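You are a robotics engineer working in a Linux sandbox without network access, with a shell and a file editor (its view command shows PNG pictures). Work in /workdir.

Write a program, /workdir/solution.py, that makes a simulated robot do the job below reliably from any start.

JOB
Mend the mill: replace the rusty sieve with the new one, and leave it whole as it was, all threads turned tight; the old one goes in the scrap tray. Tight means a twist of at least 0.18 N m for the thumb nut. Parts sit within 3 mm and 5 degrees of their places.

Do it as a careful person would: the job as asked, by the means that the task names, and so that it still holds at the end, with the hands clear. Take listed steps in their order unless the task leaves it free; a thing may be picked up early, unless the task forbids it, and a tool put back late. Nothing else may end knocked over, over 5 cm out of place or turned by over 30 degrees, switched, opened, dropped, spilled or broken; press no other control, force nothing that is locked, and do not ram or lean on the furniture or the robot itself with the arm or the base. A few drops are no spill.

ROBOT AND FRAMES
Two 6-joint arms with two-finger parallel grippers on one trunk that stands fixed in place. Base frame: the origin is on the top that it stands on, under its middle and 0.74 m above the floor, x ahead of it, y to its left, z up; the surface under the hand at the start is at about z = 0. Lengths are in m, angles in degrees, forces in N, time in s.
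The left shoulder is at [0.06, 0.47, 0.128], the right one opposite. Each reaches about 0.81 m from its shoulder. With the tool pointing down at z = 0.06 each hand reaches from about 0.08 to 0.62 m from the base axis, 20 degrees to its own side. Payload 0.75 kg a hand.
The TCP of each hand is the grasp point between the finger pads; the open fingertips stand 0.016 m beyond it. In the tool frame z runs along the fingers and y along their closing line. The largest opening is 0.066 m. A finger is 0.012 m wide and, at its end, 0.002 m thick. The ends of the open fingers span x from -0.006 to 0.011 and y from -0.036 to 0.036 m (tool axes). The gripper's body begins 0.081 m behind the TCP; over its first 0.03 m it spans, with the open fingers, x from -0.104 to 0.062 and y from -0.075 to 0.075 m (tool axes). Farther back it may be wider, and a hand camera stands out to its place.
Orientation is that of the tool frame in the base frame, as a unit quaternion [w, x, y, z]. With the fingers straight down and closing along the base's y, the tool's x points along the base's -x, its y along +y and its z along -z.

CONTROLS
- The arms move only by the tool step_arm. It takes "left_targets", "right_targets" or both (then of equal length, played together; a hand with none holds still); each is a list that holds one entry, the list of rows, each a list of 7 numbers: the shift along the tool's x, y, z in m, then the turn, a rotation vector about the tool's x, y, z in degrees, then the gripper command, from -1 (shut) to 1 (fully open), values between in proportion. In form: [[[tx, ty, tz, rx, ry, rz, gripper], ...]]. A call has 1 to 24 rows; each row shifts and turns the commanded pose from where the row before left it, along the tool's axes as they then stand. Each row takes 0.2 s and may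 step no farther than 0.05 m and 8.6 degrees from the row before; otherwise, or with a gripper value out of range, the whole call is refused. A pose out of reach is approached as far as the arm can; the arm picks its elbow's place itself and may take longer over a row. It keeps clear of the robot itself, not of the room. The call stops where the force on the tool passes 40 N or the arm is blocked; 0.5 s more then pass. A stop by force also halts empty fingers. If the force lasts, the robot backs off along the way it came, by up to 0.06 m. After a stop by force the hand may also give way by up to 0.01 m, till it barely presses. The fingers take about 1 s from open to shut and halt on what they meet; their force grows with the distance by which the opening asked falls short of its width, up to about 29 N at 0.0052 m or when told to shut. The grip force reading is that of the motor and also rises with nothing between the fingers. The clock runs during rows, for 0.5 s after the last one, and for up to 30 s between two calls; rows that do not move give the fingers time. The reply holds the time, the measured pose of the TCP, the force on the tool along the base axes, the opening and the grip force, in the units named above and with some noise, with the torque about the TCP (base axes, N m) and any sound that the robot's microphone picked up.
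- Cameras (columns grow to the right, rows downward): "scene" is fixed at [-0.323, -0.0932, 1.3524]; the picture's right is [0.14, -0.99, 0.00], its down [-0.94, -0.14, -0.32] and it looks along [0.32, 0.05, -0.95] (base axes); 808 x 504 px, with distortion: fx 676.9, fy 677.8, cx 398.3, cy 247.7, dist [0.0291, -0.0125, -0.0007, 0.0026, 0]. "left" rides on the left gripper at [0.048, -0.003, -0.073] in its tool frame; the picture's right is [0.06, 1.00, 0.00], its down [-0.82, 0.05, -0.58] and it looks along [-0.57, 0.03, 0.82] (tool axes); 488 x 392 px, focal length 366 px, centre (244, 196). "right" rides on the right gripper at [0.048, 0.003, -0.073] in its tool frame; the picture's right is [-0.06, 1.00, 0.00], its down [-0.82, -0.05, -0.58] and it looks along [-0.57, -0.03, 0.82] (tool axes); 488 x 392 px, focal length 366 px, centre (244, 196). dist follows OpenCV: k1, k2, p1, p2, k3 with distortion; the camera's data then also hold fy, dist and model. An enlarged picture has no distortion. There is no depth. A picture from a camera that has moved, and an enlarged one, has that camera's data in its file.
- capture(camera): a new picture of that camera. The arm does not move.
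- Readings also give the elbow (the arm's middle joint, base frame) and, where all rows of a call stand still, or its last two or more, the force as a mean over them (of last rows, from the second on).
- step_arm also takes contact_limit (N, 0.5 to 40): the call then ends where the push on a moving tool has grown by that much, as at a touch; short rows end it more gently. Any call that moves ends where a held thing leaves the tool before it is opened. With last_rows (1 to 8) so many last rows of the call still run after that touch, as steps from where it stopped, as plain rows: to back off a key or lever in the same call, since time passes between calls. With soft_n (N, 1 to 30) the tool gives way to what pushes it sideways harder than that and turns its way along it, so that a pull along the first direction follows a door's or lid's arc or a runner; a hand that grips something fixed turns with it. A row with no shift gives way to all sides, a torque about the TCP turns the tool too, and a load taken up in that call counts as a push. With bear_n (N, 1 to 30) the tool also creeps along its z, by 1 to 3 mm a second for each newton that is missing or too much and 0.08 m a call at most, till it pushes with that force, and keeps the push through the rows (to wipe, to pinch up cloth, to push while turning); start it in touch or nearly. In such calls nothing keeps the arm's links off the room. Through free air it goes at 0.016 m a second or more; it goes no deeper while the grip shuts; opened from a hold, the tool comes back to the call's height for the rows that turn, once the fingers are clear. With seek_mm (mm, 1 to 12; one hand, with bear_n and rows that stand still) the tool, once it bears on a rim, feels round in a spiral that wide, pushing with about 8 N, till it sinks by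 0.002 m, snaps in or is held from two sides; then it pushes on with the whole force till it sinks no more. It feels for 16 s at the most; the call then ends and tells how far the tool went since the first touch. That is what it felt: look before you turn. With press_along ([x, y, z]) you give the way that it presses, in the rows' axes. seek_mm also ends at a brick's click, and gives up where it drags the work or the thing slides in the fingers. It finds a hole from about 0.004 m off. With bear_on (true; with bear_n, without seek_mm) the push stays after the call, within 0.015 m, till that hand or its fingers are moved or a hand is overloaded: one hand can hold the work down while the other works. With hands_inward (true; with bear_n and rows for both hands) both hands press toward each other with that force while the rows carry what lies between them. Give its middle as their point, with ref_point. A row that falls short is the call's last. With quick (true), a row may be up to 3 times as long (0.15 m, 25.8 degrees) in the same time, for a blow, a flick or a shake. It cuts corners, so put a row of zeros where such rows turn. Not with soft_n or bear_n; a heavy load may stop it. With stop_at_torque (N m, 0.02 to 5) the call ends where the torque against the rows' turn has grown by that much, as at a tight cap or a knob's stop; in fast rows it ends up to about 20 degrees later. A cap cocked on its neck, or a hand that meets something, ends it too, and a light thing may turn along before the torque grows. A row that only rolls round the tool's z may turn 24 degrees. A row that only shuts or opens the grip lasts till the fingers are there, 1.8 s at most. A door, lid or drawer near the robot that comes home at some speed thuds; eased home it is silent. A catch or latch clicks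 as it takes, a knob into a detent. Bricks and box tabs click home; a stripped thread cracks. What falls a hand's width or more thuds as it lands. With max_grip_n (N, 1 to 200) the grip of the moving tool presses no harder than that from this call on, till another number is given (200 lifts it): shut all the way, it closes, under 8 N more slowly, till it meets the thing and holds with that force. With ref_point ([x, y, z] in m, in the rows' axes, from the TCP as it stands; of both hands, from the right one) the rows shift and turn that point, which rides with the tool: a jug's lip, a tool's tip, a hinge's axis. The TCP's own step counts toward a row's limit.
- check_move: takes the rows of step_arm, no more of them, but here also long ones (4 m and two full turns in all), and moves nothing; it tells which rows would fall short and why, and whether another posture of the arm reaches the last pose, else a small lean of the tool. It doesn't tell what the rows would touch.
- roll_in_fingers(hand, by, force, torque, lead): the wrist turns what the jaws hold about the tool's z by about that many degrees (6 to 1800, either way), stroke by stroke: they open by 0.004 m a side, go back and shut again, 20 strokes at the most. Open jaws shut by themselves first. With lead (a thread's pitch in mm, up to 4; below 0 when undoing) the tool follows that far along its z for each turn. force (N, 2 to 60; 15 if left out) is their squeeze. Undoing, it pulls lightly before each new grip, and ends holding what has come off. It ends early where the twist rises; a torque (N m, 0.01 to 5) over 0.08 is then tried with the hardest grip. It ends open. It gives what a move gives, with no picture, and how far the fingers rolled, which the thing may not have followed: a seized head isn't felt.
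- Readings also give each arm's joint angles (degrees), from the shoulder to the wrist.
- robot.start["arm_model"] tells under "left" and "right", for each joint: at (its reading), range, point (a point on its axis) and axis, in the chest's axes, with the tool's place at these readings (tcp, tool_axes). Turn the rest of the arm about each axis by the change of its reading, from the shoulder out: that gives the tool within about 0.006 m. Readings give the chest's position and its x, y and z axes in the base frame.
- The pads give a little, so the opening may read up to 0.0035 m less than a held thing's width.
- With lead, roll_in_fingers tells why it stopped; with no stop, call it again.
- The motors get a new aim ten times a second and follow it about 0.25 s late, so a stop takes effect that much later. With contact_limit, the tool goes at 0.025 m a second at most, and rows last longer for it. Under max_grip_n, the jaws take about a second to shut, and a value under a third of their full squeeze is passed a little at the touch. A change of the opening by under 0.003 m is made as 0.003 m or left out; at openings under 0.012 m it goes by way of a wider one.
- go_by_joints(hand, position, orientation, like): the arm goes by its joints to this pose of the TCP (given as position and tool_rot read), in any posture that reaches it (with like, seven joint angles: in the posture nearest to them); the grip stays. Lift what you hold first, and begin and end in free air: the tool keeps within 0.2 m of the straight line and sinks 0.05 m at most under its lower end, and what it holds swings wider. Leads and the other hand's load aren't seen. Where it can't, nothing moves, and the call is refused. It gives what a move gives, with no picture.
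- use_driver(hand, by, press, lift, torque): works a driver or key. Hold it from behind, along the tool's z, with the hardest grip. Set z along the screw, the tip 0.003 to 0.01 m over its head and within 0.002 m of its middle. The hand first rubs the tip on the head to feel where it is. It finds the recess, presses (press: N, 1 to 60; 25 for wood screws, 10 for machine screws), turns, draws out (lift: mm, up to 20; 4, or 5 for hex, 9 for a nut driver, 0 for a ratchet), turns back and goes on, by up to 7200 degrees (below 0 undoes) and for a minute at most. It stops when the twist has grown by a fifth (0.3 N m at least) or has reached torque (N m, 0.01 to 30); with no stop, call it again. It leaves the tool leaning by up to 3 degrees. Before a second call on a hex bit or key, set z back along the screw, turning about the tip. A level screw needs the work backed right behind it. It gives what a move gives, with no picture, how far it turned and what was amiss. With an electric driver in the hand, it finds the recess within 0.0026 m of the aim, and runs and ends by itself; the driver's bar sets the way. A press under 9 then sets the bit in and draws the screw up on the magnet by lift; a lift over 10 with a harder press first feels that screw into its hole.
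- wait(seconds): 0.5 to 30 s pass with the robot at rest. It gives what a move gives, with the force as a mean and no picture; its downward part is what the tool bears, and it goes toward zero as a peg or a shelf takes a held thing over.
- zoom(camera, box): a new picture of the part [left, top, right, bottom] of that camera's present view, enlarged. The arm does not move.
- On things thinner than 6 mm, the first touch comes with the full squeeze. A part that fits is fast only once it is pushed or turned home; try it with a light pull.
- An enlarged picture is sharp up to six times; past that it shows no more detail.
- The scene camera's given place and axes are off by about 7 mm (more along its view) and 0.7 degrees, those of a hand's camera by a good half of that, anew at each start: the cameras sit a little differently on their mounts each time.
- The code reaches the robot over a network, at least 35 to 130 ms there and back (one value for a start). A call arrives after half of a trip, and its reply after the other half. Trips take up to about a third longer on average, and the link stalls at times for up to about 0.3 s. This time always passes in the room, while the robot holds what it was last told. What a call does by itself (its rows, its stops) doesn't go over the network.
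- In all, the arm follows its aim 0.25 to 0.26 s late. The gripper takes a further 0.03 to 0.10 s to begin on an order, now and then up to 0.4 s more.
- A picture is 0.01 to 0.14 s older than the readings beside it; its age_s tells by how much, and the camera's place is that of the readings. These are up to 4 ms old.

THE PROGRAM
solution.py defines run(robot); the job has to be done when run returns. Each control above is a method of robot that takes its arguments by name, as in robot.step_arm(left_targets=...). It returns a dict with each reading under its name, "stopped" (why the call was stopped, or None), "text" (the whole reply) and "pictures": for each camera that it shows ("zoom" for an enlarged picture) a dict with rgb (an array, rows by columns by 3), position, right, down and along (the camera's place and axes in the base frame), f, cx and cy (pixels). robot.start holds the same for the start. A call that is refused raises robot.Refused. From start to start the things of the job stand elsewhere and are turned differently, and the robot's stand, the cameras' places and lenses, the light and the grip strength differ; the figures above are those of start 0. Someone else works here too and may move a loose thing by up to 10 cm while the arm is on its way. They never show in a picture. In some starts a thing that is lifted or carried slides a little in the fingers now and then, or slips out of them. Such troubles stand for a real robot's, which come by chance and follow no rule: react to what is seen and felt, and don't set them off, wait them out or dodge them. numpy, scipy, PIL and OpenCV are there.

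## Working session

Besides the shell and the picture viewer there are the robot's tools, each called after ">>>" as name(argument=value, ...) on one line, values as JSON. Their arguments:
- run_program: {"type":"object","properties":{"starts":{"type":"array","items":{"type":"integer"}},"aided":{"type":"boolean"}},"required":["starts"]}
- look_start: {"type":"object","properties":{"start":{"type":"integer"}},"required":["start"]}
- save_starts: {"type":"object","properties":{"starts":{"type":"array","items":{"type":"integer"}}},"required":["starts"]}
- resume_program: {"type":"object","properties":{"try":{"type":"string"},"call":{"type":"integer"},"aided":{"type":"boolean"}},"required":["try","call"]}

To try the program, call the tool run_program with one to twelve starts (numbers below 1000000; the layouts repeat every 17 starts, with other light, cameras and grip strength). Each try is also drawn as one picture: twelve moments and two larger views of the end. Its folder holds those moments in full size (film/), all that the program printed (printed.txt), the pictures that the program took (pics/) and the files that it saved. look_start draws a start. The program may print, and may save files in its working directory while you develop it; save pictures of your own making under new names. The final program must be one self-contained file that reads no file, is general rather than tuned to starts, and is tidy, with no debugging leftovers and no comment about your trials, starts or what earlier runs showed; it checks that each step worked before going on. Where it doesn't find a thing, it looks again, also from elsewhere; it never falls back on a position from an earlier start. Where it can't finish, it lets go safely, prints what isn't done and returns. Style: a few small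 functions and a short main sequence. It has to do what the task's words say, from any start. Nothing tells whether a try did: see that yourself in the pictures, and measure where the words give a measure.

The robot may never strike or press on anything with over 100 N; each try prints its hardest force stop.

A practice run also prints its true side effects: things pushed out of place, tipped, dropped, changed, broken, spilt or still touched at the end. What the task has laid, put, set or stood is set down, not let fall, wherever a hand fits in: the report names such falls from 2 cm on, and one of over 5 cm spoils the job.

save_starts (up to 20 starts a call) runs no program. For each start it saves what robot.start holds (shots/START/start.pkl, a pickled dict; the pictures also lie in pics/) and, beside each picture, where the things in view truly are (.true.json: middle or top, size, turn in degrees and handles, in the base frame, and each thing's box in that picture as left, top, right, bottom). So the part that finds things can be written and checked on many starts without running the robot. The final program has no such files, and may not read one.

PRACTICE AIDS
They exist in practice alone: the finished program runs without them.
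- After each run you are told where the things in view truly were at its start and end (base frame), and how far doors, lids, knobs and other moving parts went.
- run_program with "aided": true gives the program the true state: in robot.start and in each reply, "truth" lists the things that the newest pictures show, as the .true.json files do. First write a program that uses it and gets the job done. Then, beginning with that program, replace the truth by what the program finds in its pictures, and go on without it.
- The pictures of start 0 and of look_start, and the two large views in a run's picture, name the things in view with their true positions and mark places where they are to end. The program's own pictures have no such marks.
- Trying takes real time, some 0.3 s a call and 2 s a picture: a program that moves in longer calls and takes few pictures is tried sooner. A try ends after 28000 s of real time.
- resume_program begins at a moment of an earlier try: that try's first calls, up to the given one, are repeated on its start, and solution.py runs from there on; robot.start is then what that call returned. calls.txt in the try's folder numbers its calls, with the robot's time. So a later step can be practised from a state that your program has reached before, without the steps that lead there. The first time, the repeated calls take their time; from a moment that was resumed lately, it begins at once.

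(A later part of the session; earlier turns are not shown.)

View /workdir/runs/041_start47/film.png

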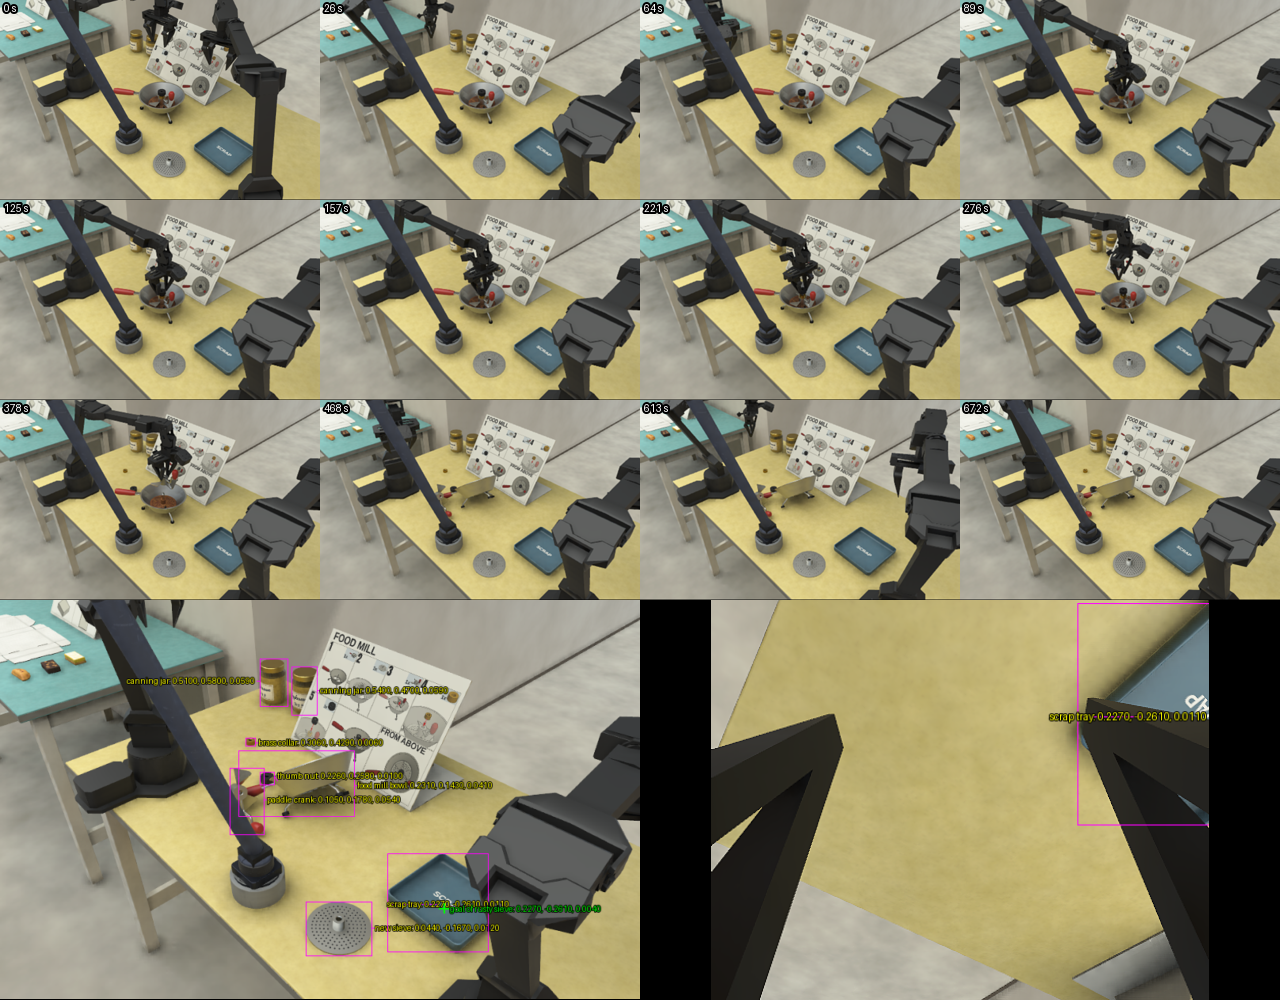

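```bash
cd /workdir && wc -l src/*.py && cat src/a_head.py src/b_vision.py
```

```text
   72 src/a_head.py
  250 src/b_vision.py
  138 src/c_things.py
  270 src/d_arm.py
  633 src/e_steps.py
 1363 total
"""Mend the food mill: take it apart, swap the sieve and put it together again.

Places are base-frame points in metres and angles are in degrees. The place of
a thing is the middle of its foot. A heading is the way in which a hand's
camera looks, seen from above.
"""
from dataclasses import dataclass
from itertools import product
from typing import Callable

import cv2
import numpy as np
from scipy.spatial.transform import Rotation

UP = np.array([0.0, 0.0, 1.0])
FLAT = np.array([1.0, 1.0, 0.0])
WORKSPACE = np.array([[-0.2, -0.65], [0.6, 0.65]])
ROBOT_FEET = [([0, 0, 0], 0.06), ([0.06, 0.47, 0], 0.1), ([0.06, -0.47, 0], 0.1)]


class Failed(Exception):
    """A step did not work."""


# ---------------------------------------------------------------- geometry

def turn(vector):
    return Rotation.from_rotvec(vector, degrees=True).as_matrix()


def turn_of(matrix):
    return Rotation.from_matrix(matrix).as_rotvec(degrees=True)


def unit(vector):
    return vector / np.linalg.norm(vector, axis=-1, keepdims=True)


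def span(vector):
    """Length as seen from above."""
    return np.hypot(vector[..., 0], vector[..., 1])


def bearing(vector):
    return np.degrees(np.arctan2(vector[1], vector[0]))


def toward(heading):
    return turn(heading * UP)[:, 0]


def wrap(angle):
    return (angle + 180) % 360 - 180


def tilt(axes):
    return np.degrees(np.arccos(np.clip(axes[2, 2], -1, 1)))


def square(middle, half):
    return middle[:2] + np.array([[-half], [half]])


def off_robot(points, margin):
    return np.all([span(points - place) > radius + margin for place, radius in ROBOT_FEET], axis=0)


def attitude(heading, lean=0.0):
    """Tool axes with the fingers down, their tips leaning toward the heading."""
    return turn(heading * UP) @ turn([0, 180 - lean, 0])


# ---------------------------------------------------------------- pictures

TABLE_HUE = np.float32([0.4, 0.09])


class View:
    """A picture as grey, yellowness and redness, less its colour cast, with its camera's pose."""

    def __init__(self, picture):
        self.f = picture["f"]
        self.centre = np.array([picture["cx"], picture["cy"]]) - 0.5
        self.eye = np.array(picture["position"])
        self.axes = np.array([picture[k] for k in ("right", "down", "along")]).T
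        rgb = cv2.GaussianBlur(picture["rgb"].astype(np.float32), (0, 0), 0.75) + 12
        red, green, blue = cv2.split(np.log(rgb))
        self.tones = cv2.merge([rgb.mean(axis=2), green - blue, red - green])
        cast = self.tones[..., 1:] - TABLE_HUE
        table = (abs(cast) < [0.16, 0.13]).all(axis=2) & (self.tones[..., 0] > 110)
        if table.mean() > 0.15:
            self.tones[..., 1:] -= np.median(cast[table], axis=0)
        self.clear = np.ones_like(red)
        self.surveyed = False

    def project(self, points):
        seen = (points - self.eye) @ self.axes
        return self.centre + self.f * seen[..., :2] / np.maximum(seen[..., 2:], 1e-3)

    def hide(self, pixels):
        cv2.fillConvexPoly(self.clear, cv2.convexHull(np.int32(pixels)), 0)
        cv2.polylines(self.clear, [cv2.convexHull(np.int32(pixels))], True, 0, 7)

    def sample(self, pixels, blur=0.0):
        """The tones at these pixels, and whether each is in clear view."""
        tones = cv2.GaussianBlur(self.tones, (0, 0), blur) if blur > 0.5 else self.tones
        maps = pixels.astype(np.float32), None, cv2.INTER_LINEAR
        return cv2.remap(tones, *maps), cv2.remap(self.clear, *maps) > 0.99

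    def share(self, colour, middle, radius):
        """How much of what shows of a level circle has this colour."""
        tones, clear = self.sample(self.project(middle + circle(radius, 0)[None, :, :3]))
        return np.sum(colour(*cv2.split(tones)) & clear) / max(clear.sum(), 1)

    def plan(self, corners, level, cell):
        """The picture laid on a level grid: its points, tones and what is in view."""
        x, y = np.meshgrid(*(np.arange(*ends, cell) for ends in corners.T[:2]))
        points = np.dstack([x, y, np.full_like(x, level)])
        blur = 0.3 * cell * self.f / max(self.eye[2] - level, 0.05)
        return points, *self.sample(self.project(points), blur)


# An outline has a row for each point: its place, its tangent and the kind of
# change that the picture shows across it.
ANY, LIGHTER, DARKER, YELLOWER = range(4)


def circle(radius, level, kind=ANY, count=96, lobes=0.0):
    angle = np.linspace(0, 2 * np.pi, count, endpoint=False)
    radius = radius + lobes * np.cos(12 * angle)
    points = np.c_[radius * np.cos(angle), radius * np.sin(angle), np.full(count, level)]
    tangents = unit(np.roll(points, -1, axis=0) - np.roll(points, 1, axis=0))
    return np.c_[points, tangents, np.full(count, kind)]


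def line(start, end, kind, count=20):
    points = start + np.linspace(0.12, 0.88, count)[:, None] * (end - start)
    return np.c_[points, np.tile(unit(end - start), (count, 1)), np.full(count, kind)]


def find_edges(view, pixels, normals, kinds, reach):
    """Along each normal: how far off the best edge is, its weight, and if it is in view."""
    steps = np.arange(-reach - 1.5, reach + 1.6, 0.5)
    tones, clear = view.sample(pixels[:, None] + steps[:, None] * normals[:, None])
    clear, steps = clear[:, 4:] & clear[:, :-4], steps[2:-2]
    grey, yellow, red = np.moveaxis(tones[:, 4:] - tones[:, :-4], 2, 0)
    grey = grey / (cv2.blur(tones[..., 0], (13, 1))[:, 2:-2] + 1)
    changes = [np.sqrt(grey ** 2 + yellow ** 2 + red ** 2), grey, -grey, yellow - np.maximum(red, 0)]
    rows = np.arange(len(pixels))
    change = np.stack(changes)[kinds.astype(int), rows] * clear
    middle = change[:, 1:-1]
    peaks = (middle >= change[:, :-2]) & (middle > change[:, 2:]) & clear[:, 2:] & clear[:, :-2]
    score = np.sqrt(np.maximum(middle, 0)) * peaks * np.exp(-0.5 * (steps[1:-1] / reach) ** 2)
    best = score.argmax(axis=1) + 1
    before, peak, after = (change[rows, best + k] for k in (-1, 0, 1))
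    between = np.clip((after - before) / np.maximum(2 * peak - before - after, 1e-6), -1, 1)
    weights = np.clip((peak - 0.04) / 0.08, 0, 1) * (score.max(axis=1) > 0)
    return steps[best] + 0.25 * between, weights, clear[:, len(steps) // 2]


@dataclass
class Fit:
    place: np.ndarray
    axes: np.ndarray
    quality: float  # share of the outline in view that lies on an edge
    seen: float  # share of the outline in view


def fit_outline(view, outline, place, axes, slack, reaches):
    """Shift and turn an outline, by about the slack, onto the picture's edges."""
    def pose(change):
        change = change * slack
        return place + change[:3], turn(change[3:]) @ axes

    def pixels(change, along=0.0):
        origin, frame = pose(change)
        return view.project(origin + (outline[:, :3] + along * outline[:, 3:6]) @ frame.T)

    change = np.zeros(6)
    for reach in reaches:
        now = pixels(change)
        normals = unit(pixels(change, 1e-4) - now)[:, ::-1] * [-1, 1]
        off, weights, seen = find_edges(view, now, normals, outline[:, 6], reach)
        slopes = np.array([((pixels(change + 1e-3 * e) - now) * normals).sum(axis=1) * 1e3
                           for e in np.eye(6)])
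        step = np.zeros(6)
        for scale in np.geomspace(reach, max(reach / 8, 0.4), 6):
            trust = 0.3 * weights / (1 + ((off - step @ slopes) / scale) ** 2) ** 2 / scale ** 2
            step = np.linalg.solve(slopes * trust @ slopes.T + np.eye(6),
                                   slopes * trust @ off - change)
        change += step
    hits = (abs(off - step @ slopes) < 0.8) & (weights > 0.2)
    return Fit(*pose(change), hits.sum() / max(seen.sum(), 20), seen.mean())


def ring_mean(values, clear, inner, outer, waves=0):
    """For each cell of a plan, the mean of the values on a ring round it."""
    y, x = np.mgrid[-outer:outer + 1, -outer:outer + 1]
    ring = np.clip(np.minimum(np.hypot(x, y) - inner, outer - np.hypot(x, y)) + 1, 0, 1)
    ring /= ring.sum()
    angle = waves * np.arctan2(y, x)

    def total(image, kernel):
        return cv2.filter2D(np.float32(image * clear), -1, kernel, borderType=cv2.BORDER_CONSTANT)

    found = total(np.real(values), ring * np.cos(angle))
    if waves:
        found += total(np.imag(values), ring * np.sin(angle))
    return found / np.maximum(total(1.0, ring), 0.45)


def likely_places(view, thing, level, corners):
    """Where discs of the thing's size and colour stand on this level, the likeliest first."""
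    cells = 10
    points, tones, clear = view.plan(corners, level + thing.face, thing.radius / cells)
    grey, yellow, red = cv2.split(tones)
    clear = cv2.erode(np.float32(clear), np.ones((3, 3)))
    tones = np.dstack([np.log(grey + 1), yellow, red])
    slope = (cv2.Sobel(tones, -1, 1, 0, ksize=5) + 1j * cv2.Sobel(tones, -1, 0, 1, ksize=5)) / 128
    grain = (slope ** 2).sum(axis=2) / ((abs(slope) ** 2).sum(axis=2) + 0.03 ** 2)
    edged = ring_mean(grain, clear, cells, cells, waves=2)
    coloured = ring_mean(thing.colour(grey, yellow, red), clear, 0, cells - 1)
    apart = ring_mean(is_ground(grey, yellow, red), clear, cells + 1, cells + 4)
    score = edged * np.minimum(coloured / 0.6, 1) * np.minimum(apart / thing.apart, 1)
    score *= off_robot(points, thing.radius - 0.03)
    for _ in range(3):
        best = np.unravel_index(score.argmax(), score.shape)
        if score[best] > 0.25:
            yield points[best] - thing.face * UP
        score *= span(points - points[best]) > thing.radius


def fit_thing(view, thing, place, axes=np.eye(3), rise=0.001, lean=0.5):
    """The best fit of the thing near this pose; rise and lean say how far off those may be."""
    pixel = np.linalg.norm(place + thing.face * UP - view.eye) / view.f
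    reach = np.clip((0.002 + 0.06 * thing.radius) / pixel, 3, 30)
    slack = np.array([0.004, 0.004, rise, lean, lean, 5.0 * (len(thing.yaws) > 1)])
    reaches = np.round(np.geomspace(reach, 2, 5))
    nudges = [0 * UP] + [0.003 * toward(way) for way in range(0, 360, 90)]
    return max((fit_outline(view, thing.outline, place + nudge, axes @ turn(yaw * UP), slack, reaches)
                for nudge in nudges for yaw in thing.yaws), key=lambda fit: fit.quality)


def patches(view, colour, level, corners, least):
    """The points, a millimetre apart, of each patch of this colour and the least area on a level."""
    points, tones, clear = view.plan(corners, level, 0.001)
    labels = cv2.connectedComponents(cv2.medianBlur(np.uint8(colour(*cv2.split(tones)) & clear), 7))[1]
    sizes = np.bincount(labels.ravel())
    return [points[labels == k] for k in np.argsort(-sizes) if k and sizes[k] > least * 1e6]


def find_square(view, thing, level, corners):
    for patch in patches(view, thing.colour, level + thing.face, corners, 0.003):
        middle, sides, yaw = cv2.minAreaRect(np.float32(patch[:, :2]))
        if np.allclose(sides, 2 * thing.radius, atol=0.018):
            return Fit(np.r_[middle, level], turn(yaw * UP), 1.0, 1.0)
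    return None


def find_in(view, thing, level, corners=WORKSPACE):
    """The thing, wherever it stands on this level in the picture, or None."""
    if thing.outline is None:
        return find_square(view, thing, level, corners)
    rise, lean = (0.002, 0.5) if view.surveyed else (0.01, 3.0)
    best = None
    for place in likely_places(view, thing, level, corners):
        fit, rim = Fit(place, np.eye(3), 1.0, 1.0), circle(thing.radius, thing.face, YELLOWER)
        size = np.ptp(view.project(place + rim[:, :3])[:, 0])
        if thing.radius > 0.05:
            fit = fit_outline(view, rim, place, fit.axes, np.array([0.01, 0.01, rise, lean, lean, 0]),
                              np.round(np.geomspace(np.clip(size / 10, 4, 40), 3, 5)))
        fit = fit_thing(view, thing, fit.place, fit.axes, rise, lean)
        if fit.quality > thing.quality:
            return fit
        if size < 45 and fit.quality > (best.quality if best else 0.8 * thing.quality):
            best = fit
    return best


def red_bearing(view, middle, radius, least):
    """The bearing of a red patch of the least area about that far from the middle, or None."""
    for patch in patches(view, is_red, middle[2], square(middle, radius + 0.08), least):
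        way = patch.mean(axis=0) - middle
        if abs(span(way) - radius) < 0.3 * radius:
            return bearing(way)
    return None


def silhouettes(view, body, level, corners):
    """The patches of about the body's colour and size."""
    found = patches(view, body.colour, level, corners, 0.3 * body.area)
    return [patch for patch in found if len(patch) < 5e6 * body.area]


def touching_planes(view, patch):
    """Planes through the camera that touch a patch: each one's normal, its part to the right, and its offset."""
    ways = circle(1, 0, count=24)[:, :3]
    normals = unit(np.cross(patch[(patch @ ways.T).argmax(axis=0)] - view.eye, np.cross(UP, ways)))
    return np.c_[normals, normals @ view.axes[:, 0], normals @ view.eye]


def fit_body(planes, body):
    """How many of the planes the body can touch at once, with its middle and its axis then."""
    order = np.arange(1500)
    height = 1 - (order + 0.5) / len(order) * (2 if body.one_way_up else 1)
    axes = unit(np.c_[np.cos(2.4 * order), np.sin(2.4 * order), height / np.sqrt(1 - height ** 2)])
    radii, levels = np.transpose(body.profile)
    along = (axes @ planes[:, :3].T)[..., None]
    offsets = planes[:, 4] - (radii * np.sqrt(1 - along ** 2) + levels * along).max(axis=2)
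    terms, trust = np.c_[planes[:, :4], np.ones(len(planes))], np.ones_like(offsets)
    for scale in np.geomspace(0.02, 0.0018, 7):
        weighted = terms.T * trust[:, None]
        # The unknowns are the middle, the camera's error sideways and a swelling of all the patches.
        answers = np.linalg.solve(weighted @ terms + np.diag([1e-6, 1e-6, 1e-6, 2, 20]),
                                  weighted @ offsets[..., None])[..., 0]
        trust = 1 / (1 + ((offsets - answers @ terms.T) / scale) ** 2) ** 2
    foot_levels = answers[:, 2] - body.level * (axes[:, 2] - span(axes) / 2)
    scores = trust.sum(axis=1) * (abs(answers[:, 3:]) < [0.005, 0.0015]).all(axis=1) * (foot_levels > -0.004)
    best = scores.argmax()
    return scores[best], answers[best, :3], axes[best]
```

```bash
cd /workdir && cat src/c_things.py
```

```text
# ---------------------------------------------------------------- things

def is_table(grey, yellow, red):
    return (yellow > 0.22) & (yellow < 0.62) & (red > -0.06) & (red < 0.2) & (grey > 70)


def is_steel(grey, yellow, red):
    return (yellow < 0.25) & (abs(red) < 0.13) & (grey > 80)


def is_brass(grey, yellow, red):
    return (yellow + red > 0.72) & (red < 0.5 * yellow)


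def is_rust(grey, yellow, red):
    return (red > 0.18) & (red < 0.65) & (red > 0.6 * yellow)


def is_black(grey, yellow, red):
    return (grey < 100) & (yellow < 0.2) & (abs(red) < 0.12)


def is_blue(grey, yellow, red):
    return (red < -0.09) & (yellow < 0.05)


def is_red(grey, yellow, red):
    return red > 0.45 + 0.7 * np.maximum(yellow, 0)


def is_ground(grey, yellow, red):
    return is_table(grey, yellow, red) | is_blue(grey, yellow, red)


def morph(image, operation, size):
    return cv2.morphologyEx(np.float32(image), operation, cv2.getStructuringElement(cv2.MORPH_ELLIPSE, (size, size)))


def perforated(colour):
    """A test for sheet of this colour with small holes in it, on a plan with millimetre cells."""
    def test(grey, yellow, red):
        dips = morph(np.log(grey + 1) + red, cv2.MORPH_BLACKHAT, 9)
        dips = dips > np.maximum(0.17, 0.4 * morph(dips, cv2.MORPH_DILATE, 5))
        _, labels, boxes, _ = cv2.connectedComponentsWithStats(np.uint8(dips))
        holes = ((boxes[:, 2:4].max(axis=1) < 9) & (boxes[:, 4] > 2))[labels]
        holes &= cv2.blur(np.float32(colour(grey, yellow, red)), (9, 9)) > 0.4
        return morph(holes, cv2.MORPH_CLOSE, 19) > 0

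    return test


def is_knurled(grey, yellow, red):
    """A test for a lump that is dark on the ground, or black and ribbed, on a plan with millimetre cells."""
    ground = morph(grey * is_table(grey, yellow, red), cv2.MORPH_CLOSE, 45)
    ribbed = morph(np.log(grey + 1) + red, cv2.MORPH_GRADIENT, 3) > 0.1
    black = (grey < 42) | (ribbed & (grey < 120) & (yellow < 0.15) & (red < 0.12))
    black = morph(morph(cv2.medianBlur(np.uint8(black), 5), cv2.MORPH_CLOSE, 11), cv2.MORPH_OPEN, 13)
    return (black > 0) | (morph((grey < 0.62 * ground) & (red < 0.2), cv2.MORPH_OPEN, 5) > 0)


def is_polished(grey, yellow, red):
    """A test for brass with its highlights and reflections, on a plan with millimetre cells."""
    brass = is_brass(grey, yellow, red) | ((yellow > 0.55) & (yellow + red > 1.05))
    return morph(morph(brass, cv2.MORPH_OPEN, 3), cv2.MORPH_CLOSE, 13) > 0


def is_bowl(grey, yellow, red):
    return ((yellow < 0.27) & (red > -0.07) & (grey > 60)) | is_rust(grey, yellow, red)


@dataclass(frozen=True, eq=False)
class Thing:
    """A round thing. It is found by its face, a level disc, and gripped below its top."""
    name: str
    colour: Callable
    radius: float
    face: float
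    outline: np.ndarray = None
    width: float = 0.0
    top: float = 0.0
    depth: float = 0.0
    seat: float = 0.0  # height of its foot in the mill
    hollow: float = 0.0  # how far the post goes in before it meets the bore
    apart: float = 0.5  # share of the ground that shows round its face
    yaws: tuple = (0,)
    quality: float = 0.5
    girth: float = 0.057  # radius of its widest round part


def hub(radius, level):
    return np.vstack([circle(radius, level, count=64), circle(0.0055, level, count=24)])


def sieve(name, colour):
    outline = np.vstack([circle(0.0563, 0.004, count=240), hub(0.0105, 0.0245)])
    return Thing(name, colour, 0.0563, 0.004, outline, width=0.021, top=0.024, depth=0.014,
                 seat=0.036, quality=0.55)


POST_TOP = 0.091
MILL = Thing("mill", is_bowl, 0.0962, 0.084,
             np.vstack([circle(0.0962, 0.084, count=120), circle(0.0904, 0.0842, count=120),
                        circle(0.0588, 0.0361, DARKER)]), quality=0.45)
TRAY = Thing("scrap tray", is_blue, 0.081, 0.02)
NUT = Thing("thumb nut", is_black, 0.016, 0.019, circle(0.01605, 0.019, count=144, lobes=0.00057),
            width=0.0315, top=0.019, depth=0.014, seat=0.082, yaws=(0, 10, 20), quality=0.6, girth=0.017)
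BOSS = Thing("underside of the nut", is_black, 0.01, 0.016, circle(0.01, 0.016), quality=0.7)
COLLAR = Thing("brass collar", is_brass, 0.012, 0.012, hub(0.01195, 0.012),
               width=0.024, top=0.012, depth=0.008, seat=0.070, girth=0.013)
CRANK = Thing("crank", is_steel, 0.016, 0.032, hub(0.016, 0.032),
              width=0.032, top=0.032, depth=0.009, seat=0.038, hollow=0.022, apart=0.15, quality=0.62, girth=0.03)
OLD_SIEVE = sieve("rusty sieve", is_rust)
NEW_SIEVE = sieve("new sieve", is_steel)
SIEVES = OLD_SIEVE, NEW_SIEVE


@dataclass
class Body:
    """The round piece of a part by which it is found and gripped when it has fallen."""
    colour: Callable
    area: float  # as seen from most sides
    level: float  # height of its gripped middle over the part's foot
    profile: list  # radii, each with its height over that middle
    depth: float = 0.005  # how far past the middle the fingertips go
    swing: float = 40  # how far the hand may lean to stand the part up
    one_way_up: bool = False


KNOB = [(0.0058, -0.0227), (0.0092, -0.0154), (0.0109, 0.0042), (0.0075, 0.013)]
BODIES = {
    CRANK: Body(is_red, 0.0005, 0.084, KNOB, depth=0.008, swing=10, one_way_up=True),
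    NUT: Body(is_knurled, 0.0008, 0.012, [(0.01, -0.012), (0.016, -0.006), (0.016, 0.007)], one_way_up=True),
    COLLAR: Body(is_polished, 0.00045, 0.006, [(0.012, -0.006), (0.012, 0.006)], depth=0.0035),
    OLD_SIEVE: Body(perforated(is_rust), 0.006, 0.017, [(0.0461, -0.013)]),
    NEW_SIEVE: Body(perforated(is_steel), 0.006, 0.017, [(0.0461, -0.013)]),
}
```

```bash
cd /workdir && cat src/d_arm.py
```

```text
# ---------------------------------------------------------------- arms

CLEAR_LEVEL = 0.185  # at this height the hand and its load pass over the mill
FINGERTIP = 0.016
REACH = 0.7


def finger_corners(width, side):
    """The end of a finger as the hand's camera sees it, in the tool frame."""
    corners = np.array([[0.0121, 0.0104, -0.004], [0.0087, 0, FINGERTIP],
                        [-0.0018, 0, FINGERTIP], [-0.0089, 0.0019, -0.004]])
    return (corners + [0, width / 2, 0]) * [1, side, 1]


class Arm:
    """One arm, with three poses: as commanded (aim), as read, and as it truly is."""

    def __init__(self, robot, name):
        self.robot, self.name = robot, name
        self.model = robot.start["arm_model"][name]
        self.shoulder = np.add(self.model["point"][1], robot.start["chest position"]) * FLAT
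        self.side = np.sign(self.shoulder[1])
        self.offsets, self.surveyed, self.table = np.zeros(6), False, 0.0
        self.grip, self.lean = 1.0, 0.0
        self.held = self.held_width = None
        self.held_place = self.held_axes = None  # the held part's pose in the tool frame
        self.note(robot.start)
        self.aim_place, self.aim_axes = self.place, self.axes
        view = View(robot.start["pictures"][name])
        self.camera_axes = self.axes.T @ view.axes
        self.camera = self.camera_given = self.axes.T @ (view.eye - self.place)

    def note(self, reply):
        def read(key):
            return np.array(reply[f"{self.name}_{key}"])

        self.width, self.joints = read("gripper_width"), read("joint angles")
        self.load = np.r_[read("contact_force"), read("ft_torque")]
        self.push, self.twist = self.load[2], self.load[5]
        self.read_place = read("position")
        self.read_axes = Rotation.from_quat(np.roll(read("tool_rot"), -1)).as_matrix()

    def jacobian(self):
        """The tool's shift and turn for each radian of each joint."""
        frame, origin, axes, points = np.eye(3), np.zeros(3), [], []
        for k, (low, high) in enumerate(self.model["range"]):
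            if low < high:
                axis, point = np.array(self.model["axis"][k]), np.array(self.model["point"][k])
                axes.append(frame @ axis)
                points.append(frame @ point + origin)
                frame = frame @ turn(axis * (self.joints[k] - self.model["at"][k]))
                origin = points[-1] - frame @ point
        levers = frame @ self.model["tcp"] + origin - np.array(points)
        return np.hstack([np.cross(axes, levers), axes]).T

    @property
    def place(self):
        return self.read_place + self.jacobian()[:3] @ self.offsets

    @property
    def axes(self):
        return turn(np.degrees(self.jacobian()[3:] @ self.offsets)) @ self.read_axes

    @property
    def heading(self):
        return bearing(-self.axes[:, 0])

    def play(self, rows, **limits):
        """Run rows of shifts and turns; tell why they were stopped, or None."""
        for first in range(0, len(rows), 24):
            batch = [[*map(float, row), self.grip] for row in rows[first:first + 24]]
            reply = self.robot.step_arm(**{f"{self.name}_targets": [batch]}, **limits)
            self.note(reply)
            if reply["stopped"]:
                self.aim_place, self.aim_axes = self.read_place, self.read_axes
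            else:
                for row in batch:
                    self.aim_place = self.aim_place + self.aim_axes @ row[:3]
                    self.aim_axes = self.aim_axes @ turn(row[3:6])
            if self.held and self.width < self.held_width - 0.006:
                lost, self.held = self.held, None
                raise Failed(f"the {lost.name} slipped from the fingers")
            if reply["stopped"]:
                return reply["stopped"]
        return None

    def shift(self, way, spin=(0, 0, 0), step=0.03):
        """Shift and turn the aim, along and about the base axes."""
        spin = self.aim_axes.T @ spin
        count = int(np.ceil(max(np.linalg.norm(way) / step, np.linalg.norm(spin) / 8.5, 1)))
        return self.play([np.r_[(self.aim_axes @ turn(spin * k / count)).T @ way, spin] / count
                          for k in range(count)])

    def joint_turns(self, way, spin):
        return np.linalg.lstsq(self.jacobian(), np.r_[way, np.radians(spin)], rcond=0.005)[0]

    def turns_to(self, place, axes):
        return self.joint_turns(place - self.read_place, turn_of(axes @ self.read_axes.T))

    def friction(self):
        """How far the aim of each joint has to lead before the joint follows."""
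        return np.radians([0.15, 2.5 * span(self.read_place - self.shoulder), 0.43, 0.19, 0.25, 0.2])

    def reckon_aim(self, old_place, old_axes, most):
        """Correct the record of the aim: a joint that has turned freely trails it by its friction."""
        went, friction = -self.turns_to(old_place, old_axes), self.friction()
        lead = np.clip(self.turns_to(self.aim_place, self.aim_axes), -most * friction, most * friction)
        turned = abs(went) > 0.004 + 0.25 * np.linalg.norm(self.read_place - old_place)
        gap = self.jacobian() @ np.where(turned, np.sign(went) * friction, lead)
        self.aim_place = self.read_place + gap[:3]
        self.aim_axes = turn(np.degrees(gap[3:])) @ self.read_axes

    def move(self, place, axes):
        """Go straight to about this pose through free air."""
        for _ in range(2):
            way = place - self.place + self.read_place - self.aim_place
            spin = turn_of(self.read_axes @ self.axes.T @ axes @ self.aim_axes.T)
            before = self.read_place, self.read_axes
            if self.shift(way, spin):
                raise Failed(f"the {self.name} arm met something")
            self.reckon_aim(*before, most=1)
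            if np.linalg.norm(place - self.place) < 0.015 and np.linalg.norm(turn_of(axes.T @ self.axes)) < 2.5:
                return

    def travel(self, place, heading, lean=None):
        """Go up, across and down to this pose. The hand turns by way of the front."""
        lean = self.lean if lean is None else lean
        if self.place[2] < CLEAR_LEVEL - 0.025:
            self.move(self.place * FLAT + CLEAR_LEVEL * UP, self.axes)
        above = place * FLAT + max(place[2], CLEAR_LEVEL) * UP
        if abs(heading - self.heading) > 150:
            self.move((self.place + above) / 2, attitude((heading + self.heading) / 2, lean))
        self.move(above, attitude(heading, lean))
        if place[2] < CLEAR_LEVEL:
            self.move(place, attitude(heading, lean))

    def rest(self):
        place = self.shoulder + [0.22, 0, 0.22]
        if np.linalg.norm(place - self.place) > 0.03:
            self.travel(place, -40 * self.side, 0)

    def bear(self, depth):
        """Aim this far below the tool; beyond the joints' friction, a millimetre is a newton."""
        self.shift((self.read_place[2] - self.aim_place[2] - depth) * UP)

    def relax(self):
        self.shift(self.read_place - self.aim_place, turn_of(self.read_axes @ self.aim_axes.T))

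    def creep(self, goal, axes, rise):
        """A step up or down that steers toward the goal and allows for the joints' friction."""
        way = np.clip(0.8 * (goal - self.place) * FLAT, -0.004, 0.004) + rise * UP
        spin = turn_of(axes @ self.axes.T)
        turns = self.joint_turns(way, spin - np.clip(spin, -0.6, 0.6))
        lead = np.sign(turns) * self.turns_to(self.aim_place, self.aim_axes)
        slack = np.clip(0.7 * self.friction() - lead, 0, 1.5 * abs(turns))
        step = self.jacobian() @ (turns + np.sign(turns) * slack)
        before = self.read_place, self.read_axes
        stopped = self.shift(step[:3], np.degrees(step[3:]), step=0.005)
        if self.push < 10:
            self.reckon_aim(*before, most=3)
        return stopped

    def rise(self, height):
        """Go straight up."""
        goal, axes = self.place + height * UP, self.axes
        for _ in range(20):
            left = goal[2] - self.place[2]
            if left < 0.003:
                return
            if self.creep(goal, axes, min(left + 0.001, 0.012)):
                break
        raise Failed(f"the {self.name} arm is held back")

    def sink(self, goal, axes, beyond=0.0):
        """Go down to the goal in ever shorter steps, and that far beyond it, or till a touch."""
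        for _ in range(30):
            level = self.place[2]
            left = level - goal[2]
            if left + beyond < 0.0008:
                return
            step = min(np.clip(left / 2, 0.002, 0.012), left + beyond)
            if self.creep(goal, axes, -step) or (self.push > 15 and level - self.place[2] < 0.4 * step):
                return

    def settle(self, goal, axes):
        """Come exactly to a goal in free air, below the hand or close to it."""
        self.sink(goal, axes)
        for attempt in range(12):
            way = goal - self.place
            if span(way) < 0.0007 + 0.00007 * attempt and abs(way[2]) < 0.0012 + 0.0001 * attempt:
                return
            if self.push > 20 or self.creep(goal, axes, np.clip(0.8 * way[2], -0.002, 0.01)):
                break
        raise Failed(f"the {self.name} hand does not get to its place")

    def jaws(self, width):
        grip = float(np.clip(width / 0.033 - 1, -1, 1))
        if grip != self.grip:
            self.grip = grip
            self.play([np.zeros(6)])

    def roll(self, angle, step=22.5, **limits):
        """Roll about the fingers; above zero is clockwise as seen from above."""
        count = int(np.ceil(abs(angle) / step))
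        return self.play([[0, 0, 0, 0, 0, angle / count]] * count, **limits)

    def look(self, masked=True):
        """A picture from the hand's camera, less the fingers."""
        view = View(self.robot.capture(camera=self.name)["pictures"][self.name])
        self.read_axes = Rotation.from_matrix(view.axes @ self.camera_axes.T).as_matrix()
        self.read_place = view.eye - self.read_axes @ self.camera_given
        place, axes = self.place, self.axes
        view.eye, view.axes = place + axes @ self.camera, axes @ self.camera_axes
        view.surveyed = self.surveyed
        for side in (-1, 1) if masked else ():
            upper, tip, heel, lower = view.project(place + finger_corners(self.width, side) @ axes.T)
            upper, lower = tip + 4 * (upper - tip), heel + 4 * (lower - heel)
            view.hide([upper, tip, heel, lower, [upper[0], lower[1]]])
        return view

    def look_past(self):
        """A picture less the fingers and what they hold."""
        view = self.look()
        if self.held:
            body = np.vstack([circle(self.held.girth, level) for level in (0, self.held.face)])[:, :3]
            view.hide(view.project(self.place + (self.held_place + body @ self.held_axes.T) @ self.axes.T))
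        return view

    def find_camera(self):
        """Correct the camera's place on the hand by where it sees the fingertips."""
        outline = []
        for side, kind in ((-1, DARKER), (1, LIGHTER)):
            corners = finger_corners(self.width, side)
            outline += [line(start, end, kind) for start, end in zip(corners, corners[1:])]
        view = self.look(masked=False)
        fit = fit_outline(view, np.vstack(outline), self.place, self.axes,
                          np.array([0.004, 0.004, 0.004, 0.2, 0.2, 0.4]), (30, 20, 10, 5, 3, 2))
        if fit.quality > 0.8:
            tips = np.array([0.003, 0, FINGERTIP])
            self.camera = self.camera + tips - self.axes.T @ (fit.place + fit.axes @ tips - self.place)
        return fit.quality > 0.8

    def compass(self):
        """Headings in which the camera sees all the table that this arm reaches."""
        return np.arange(-105, 50, 25) * self.side

    def look_toward(self, heading):
        self.travel(self.shoulder + 0.22 * toward(heading) + 0.3 * UP, heading, -12)
        self.jaws(0.066)
        return self.look()

    def headings(self, place):
        """The least and the greatest heading that the hand can have at a place."""
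        return np.clip(bearing(place - self.shoulder) + np.array([-155, 155]), -90, 90)

    def lean_for(self, place, level):
        """How far the fingers have to lean outward to get that high over a place."""
        return float(np.clip(200 * (span(place - self.shoulder) - 0.5) + 160 * (level - CLEAR_LEVEL), 0, 25))

    def heading_for(self, place, back=0.0):
        """The easiest heading with which the hand, that far short of a place, clears the robot."""
        def cost(heading):
            hand = place - back * toward(heading)
            nose = hand + 0.1 * toward(heading)
            return (abs(heading - bearing(place - self.shoulder)) / 3000 + max(0.14 - span(nose), 0)
                    + max(0.21 - span(hand - self.shoulder), 0))

        return min(range(-90, 91, 5), key=cost)
```

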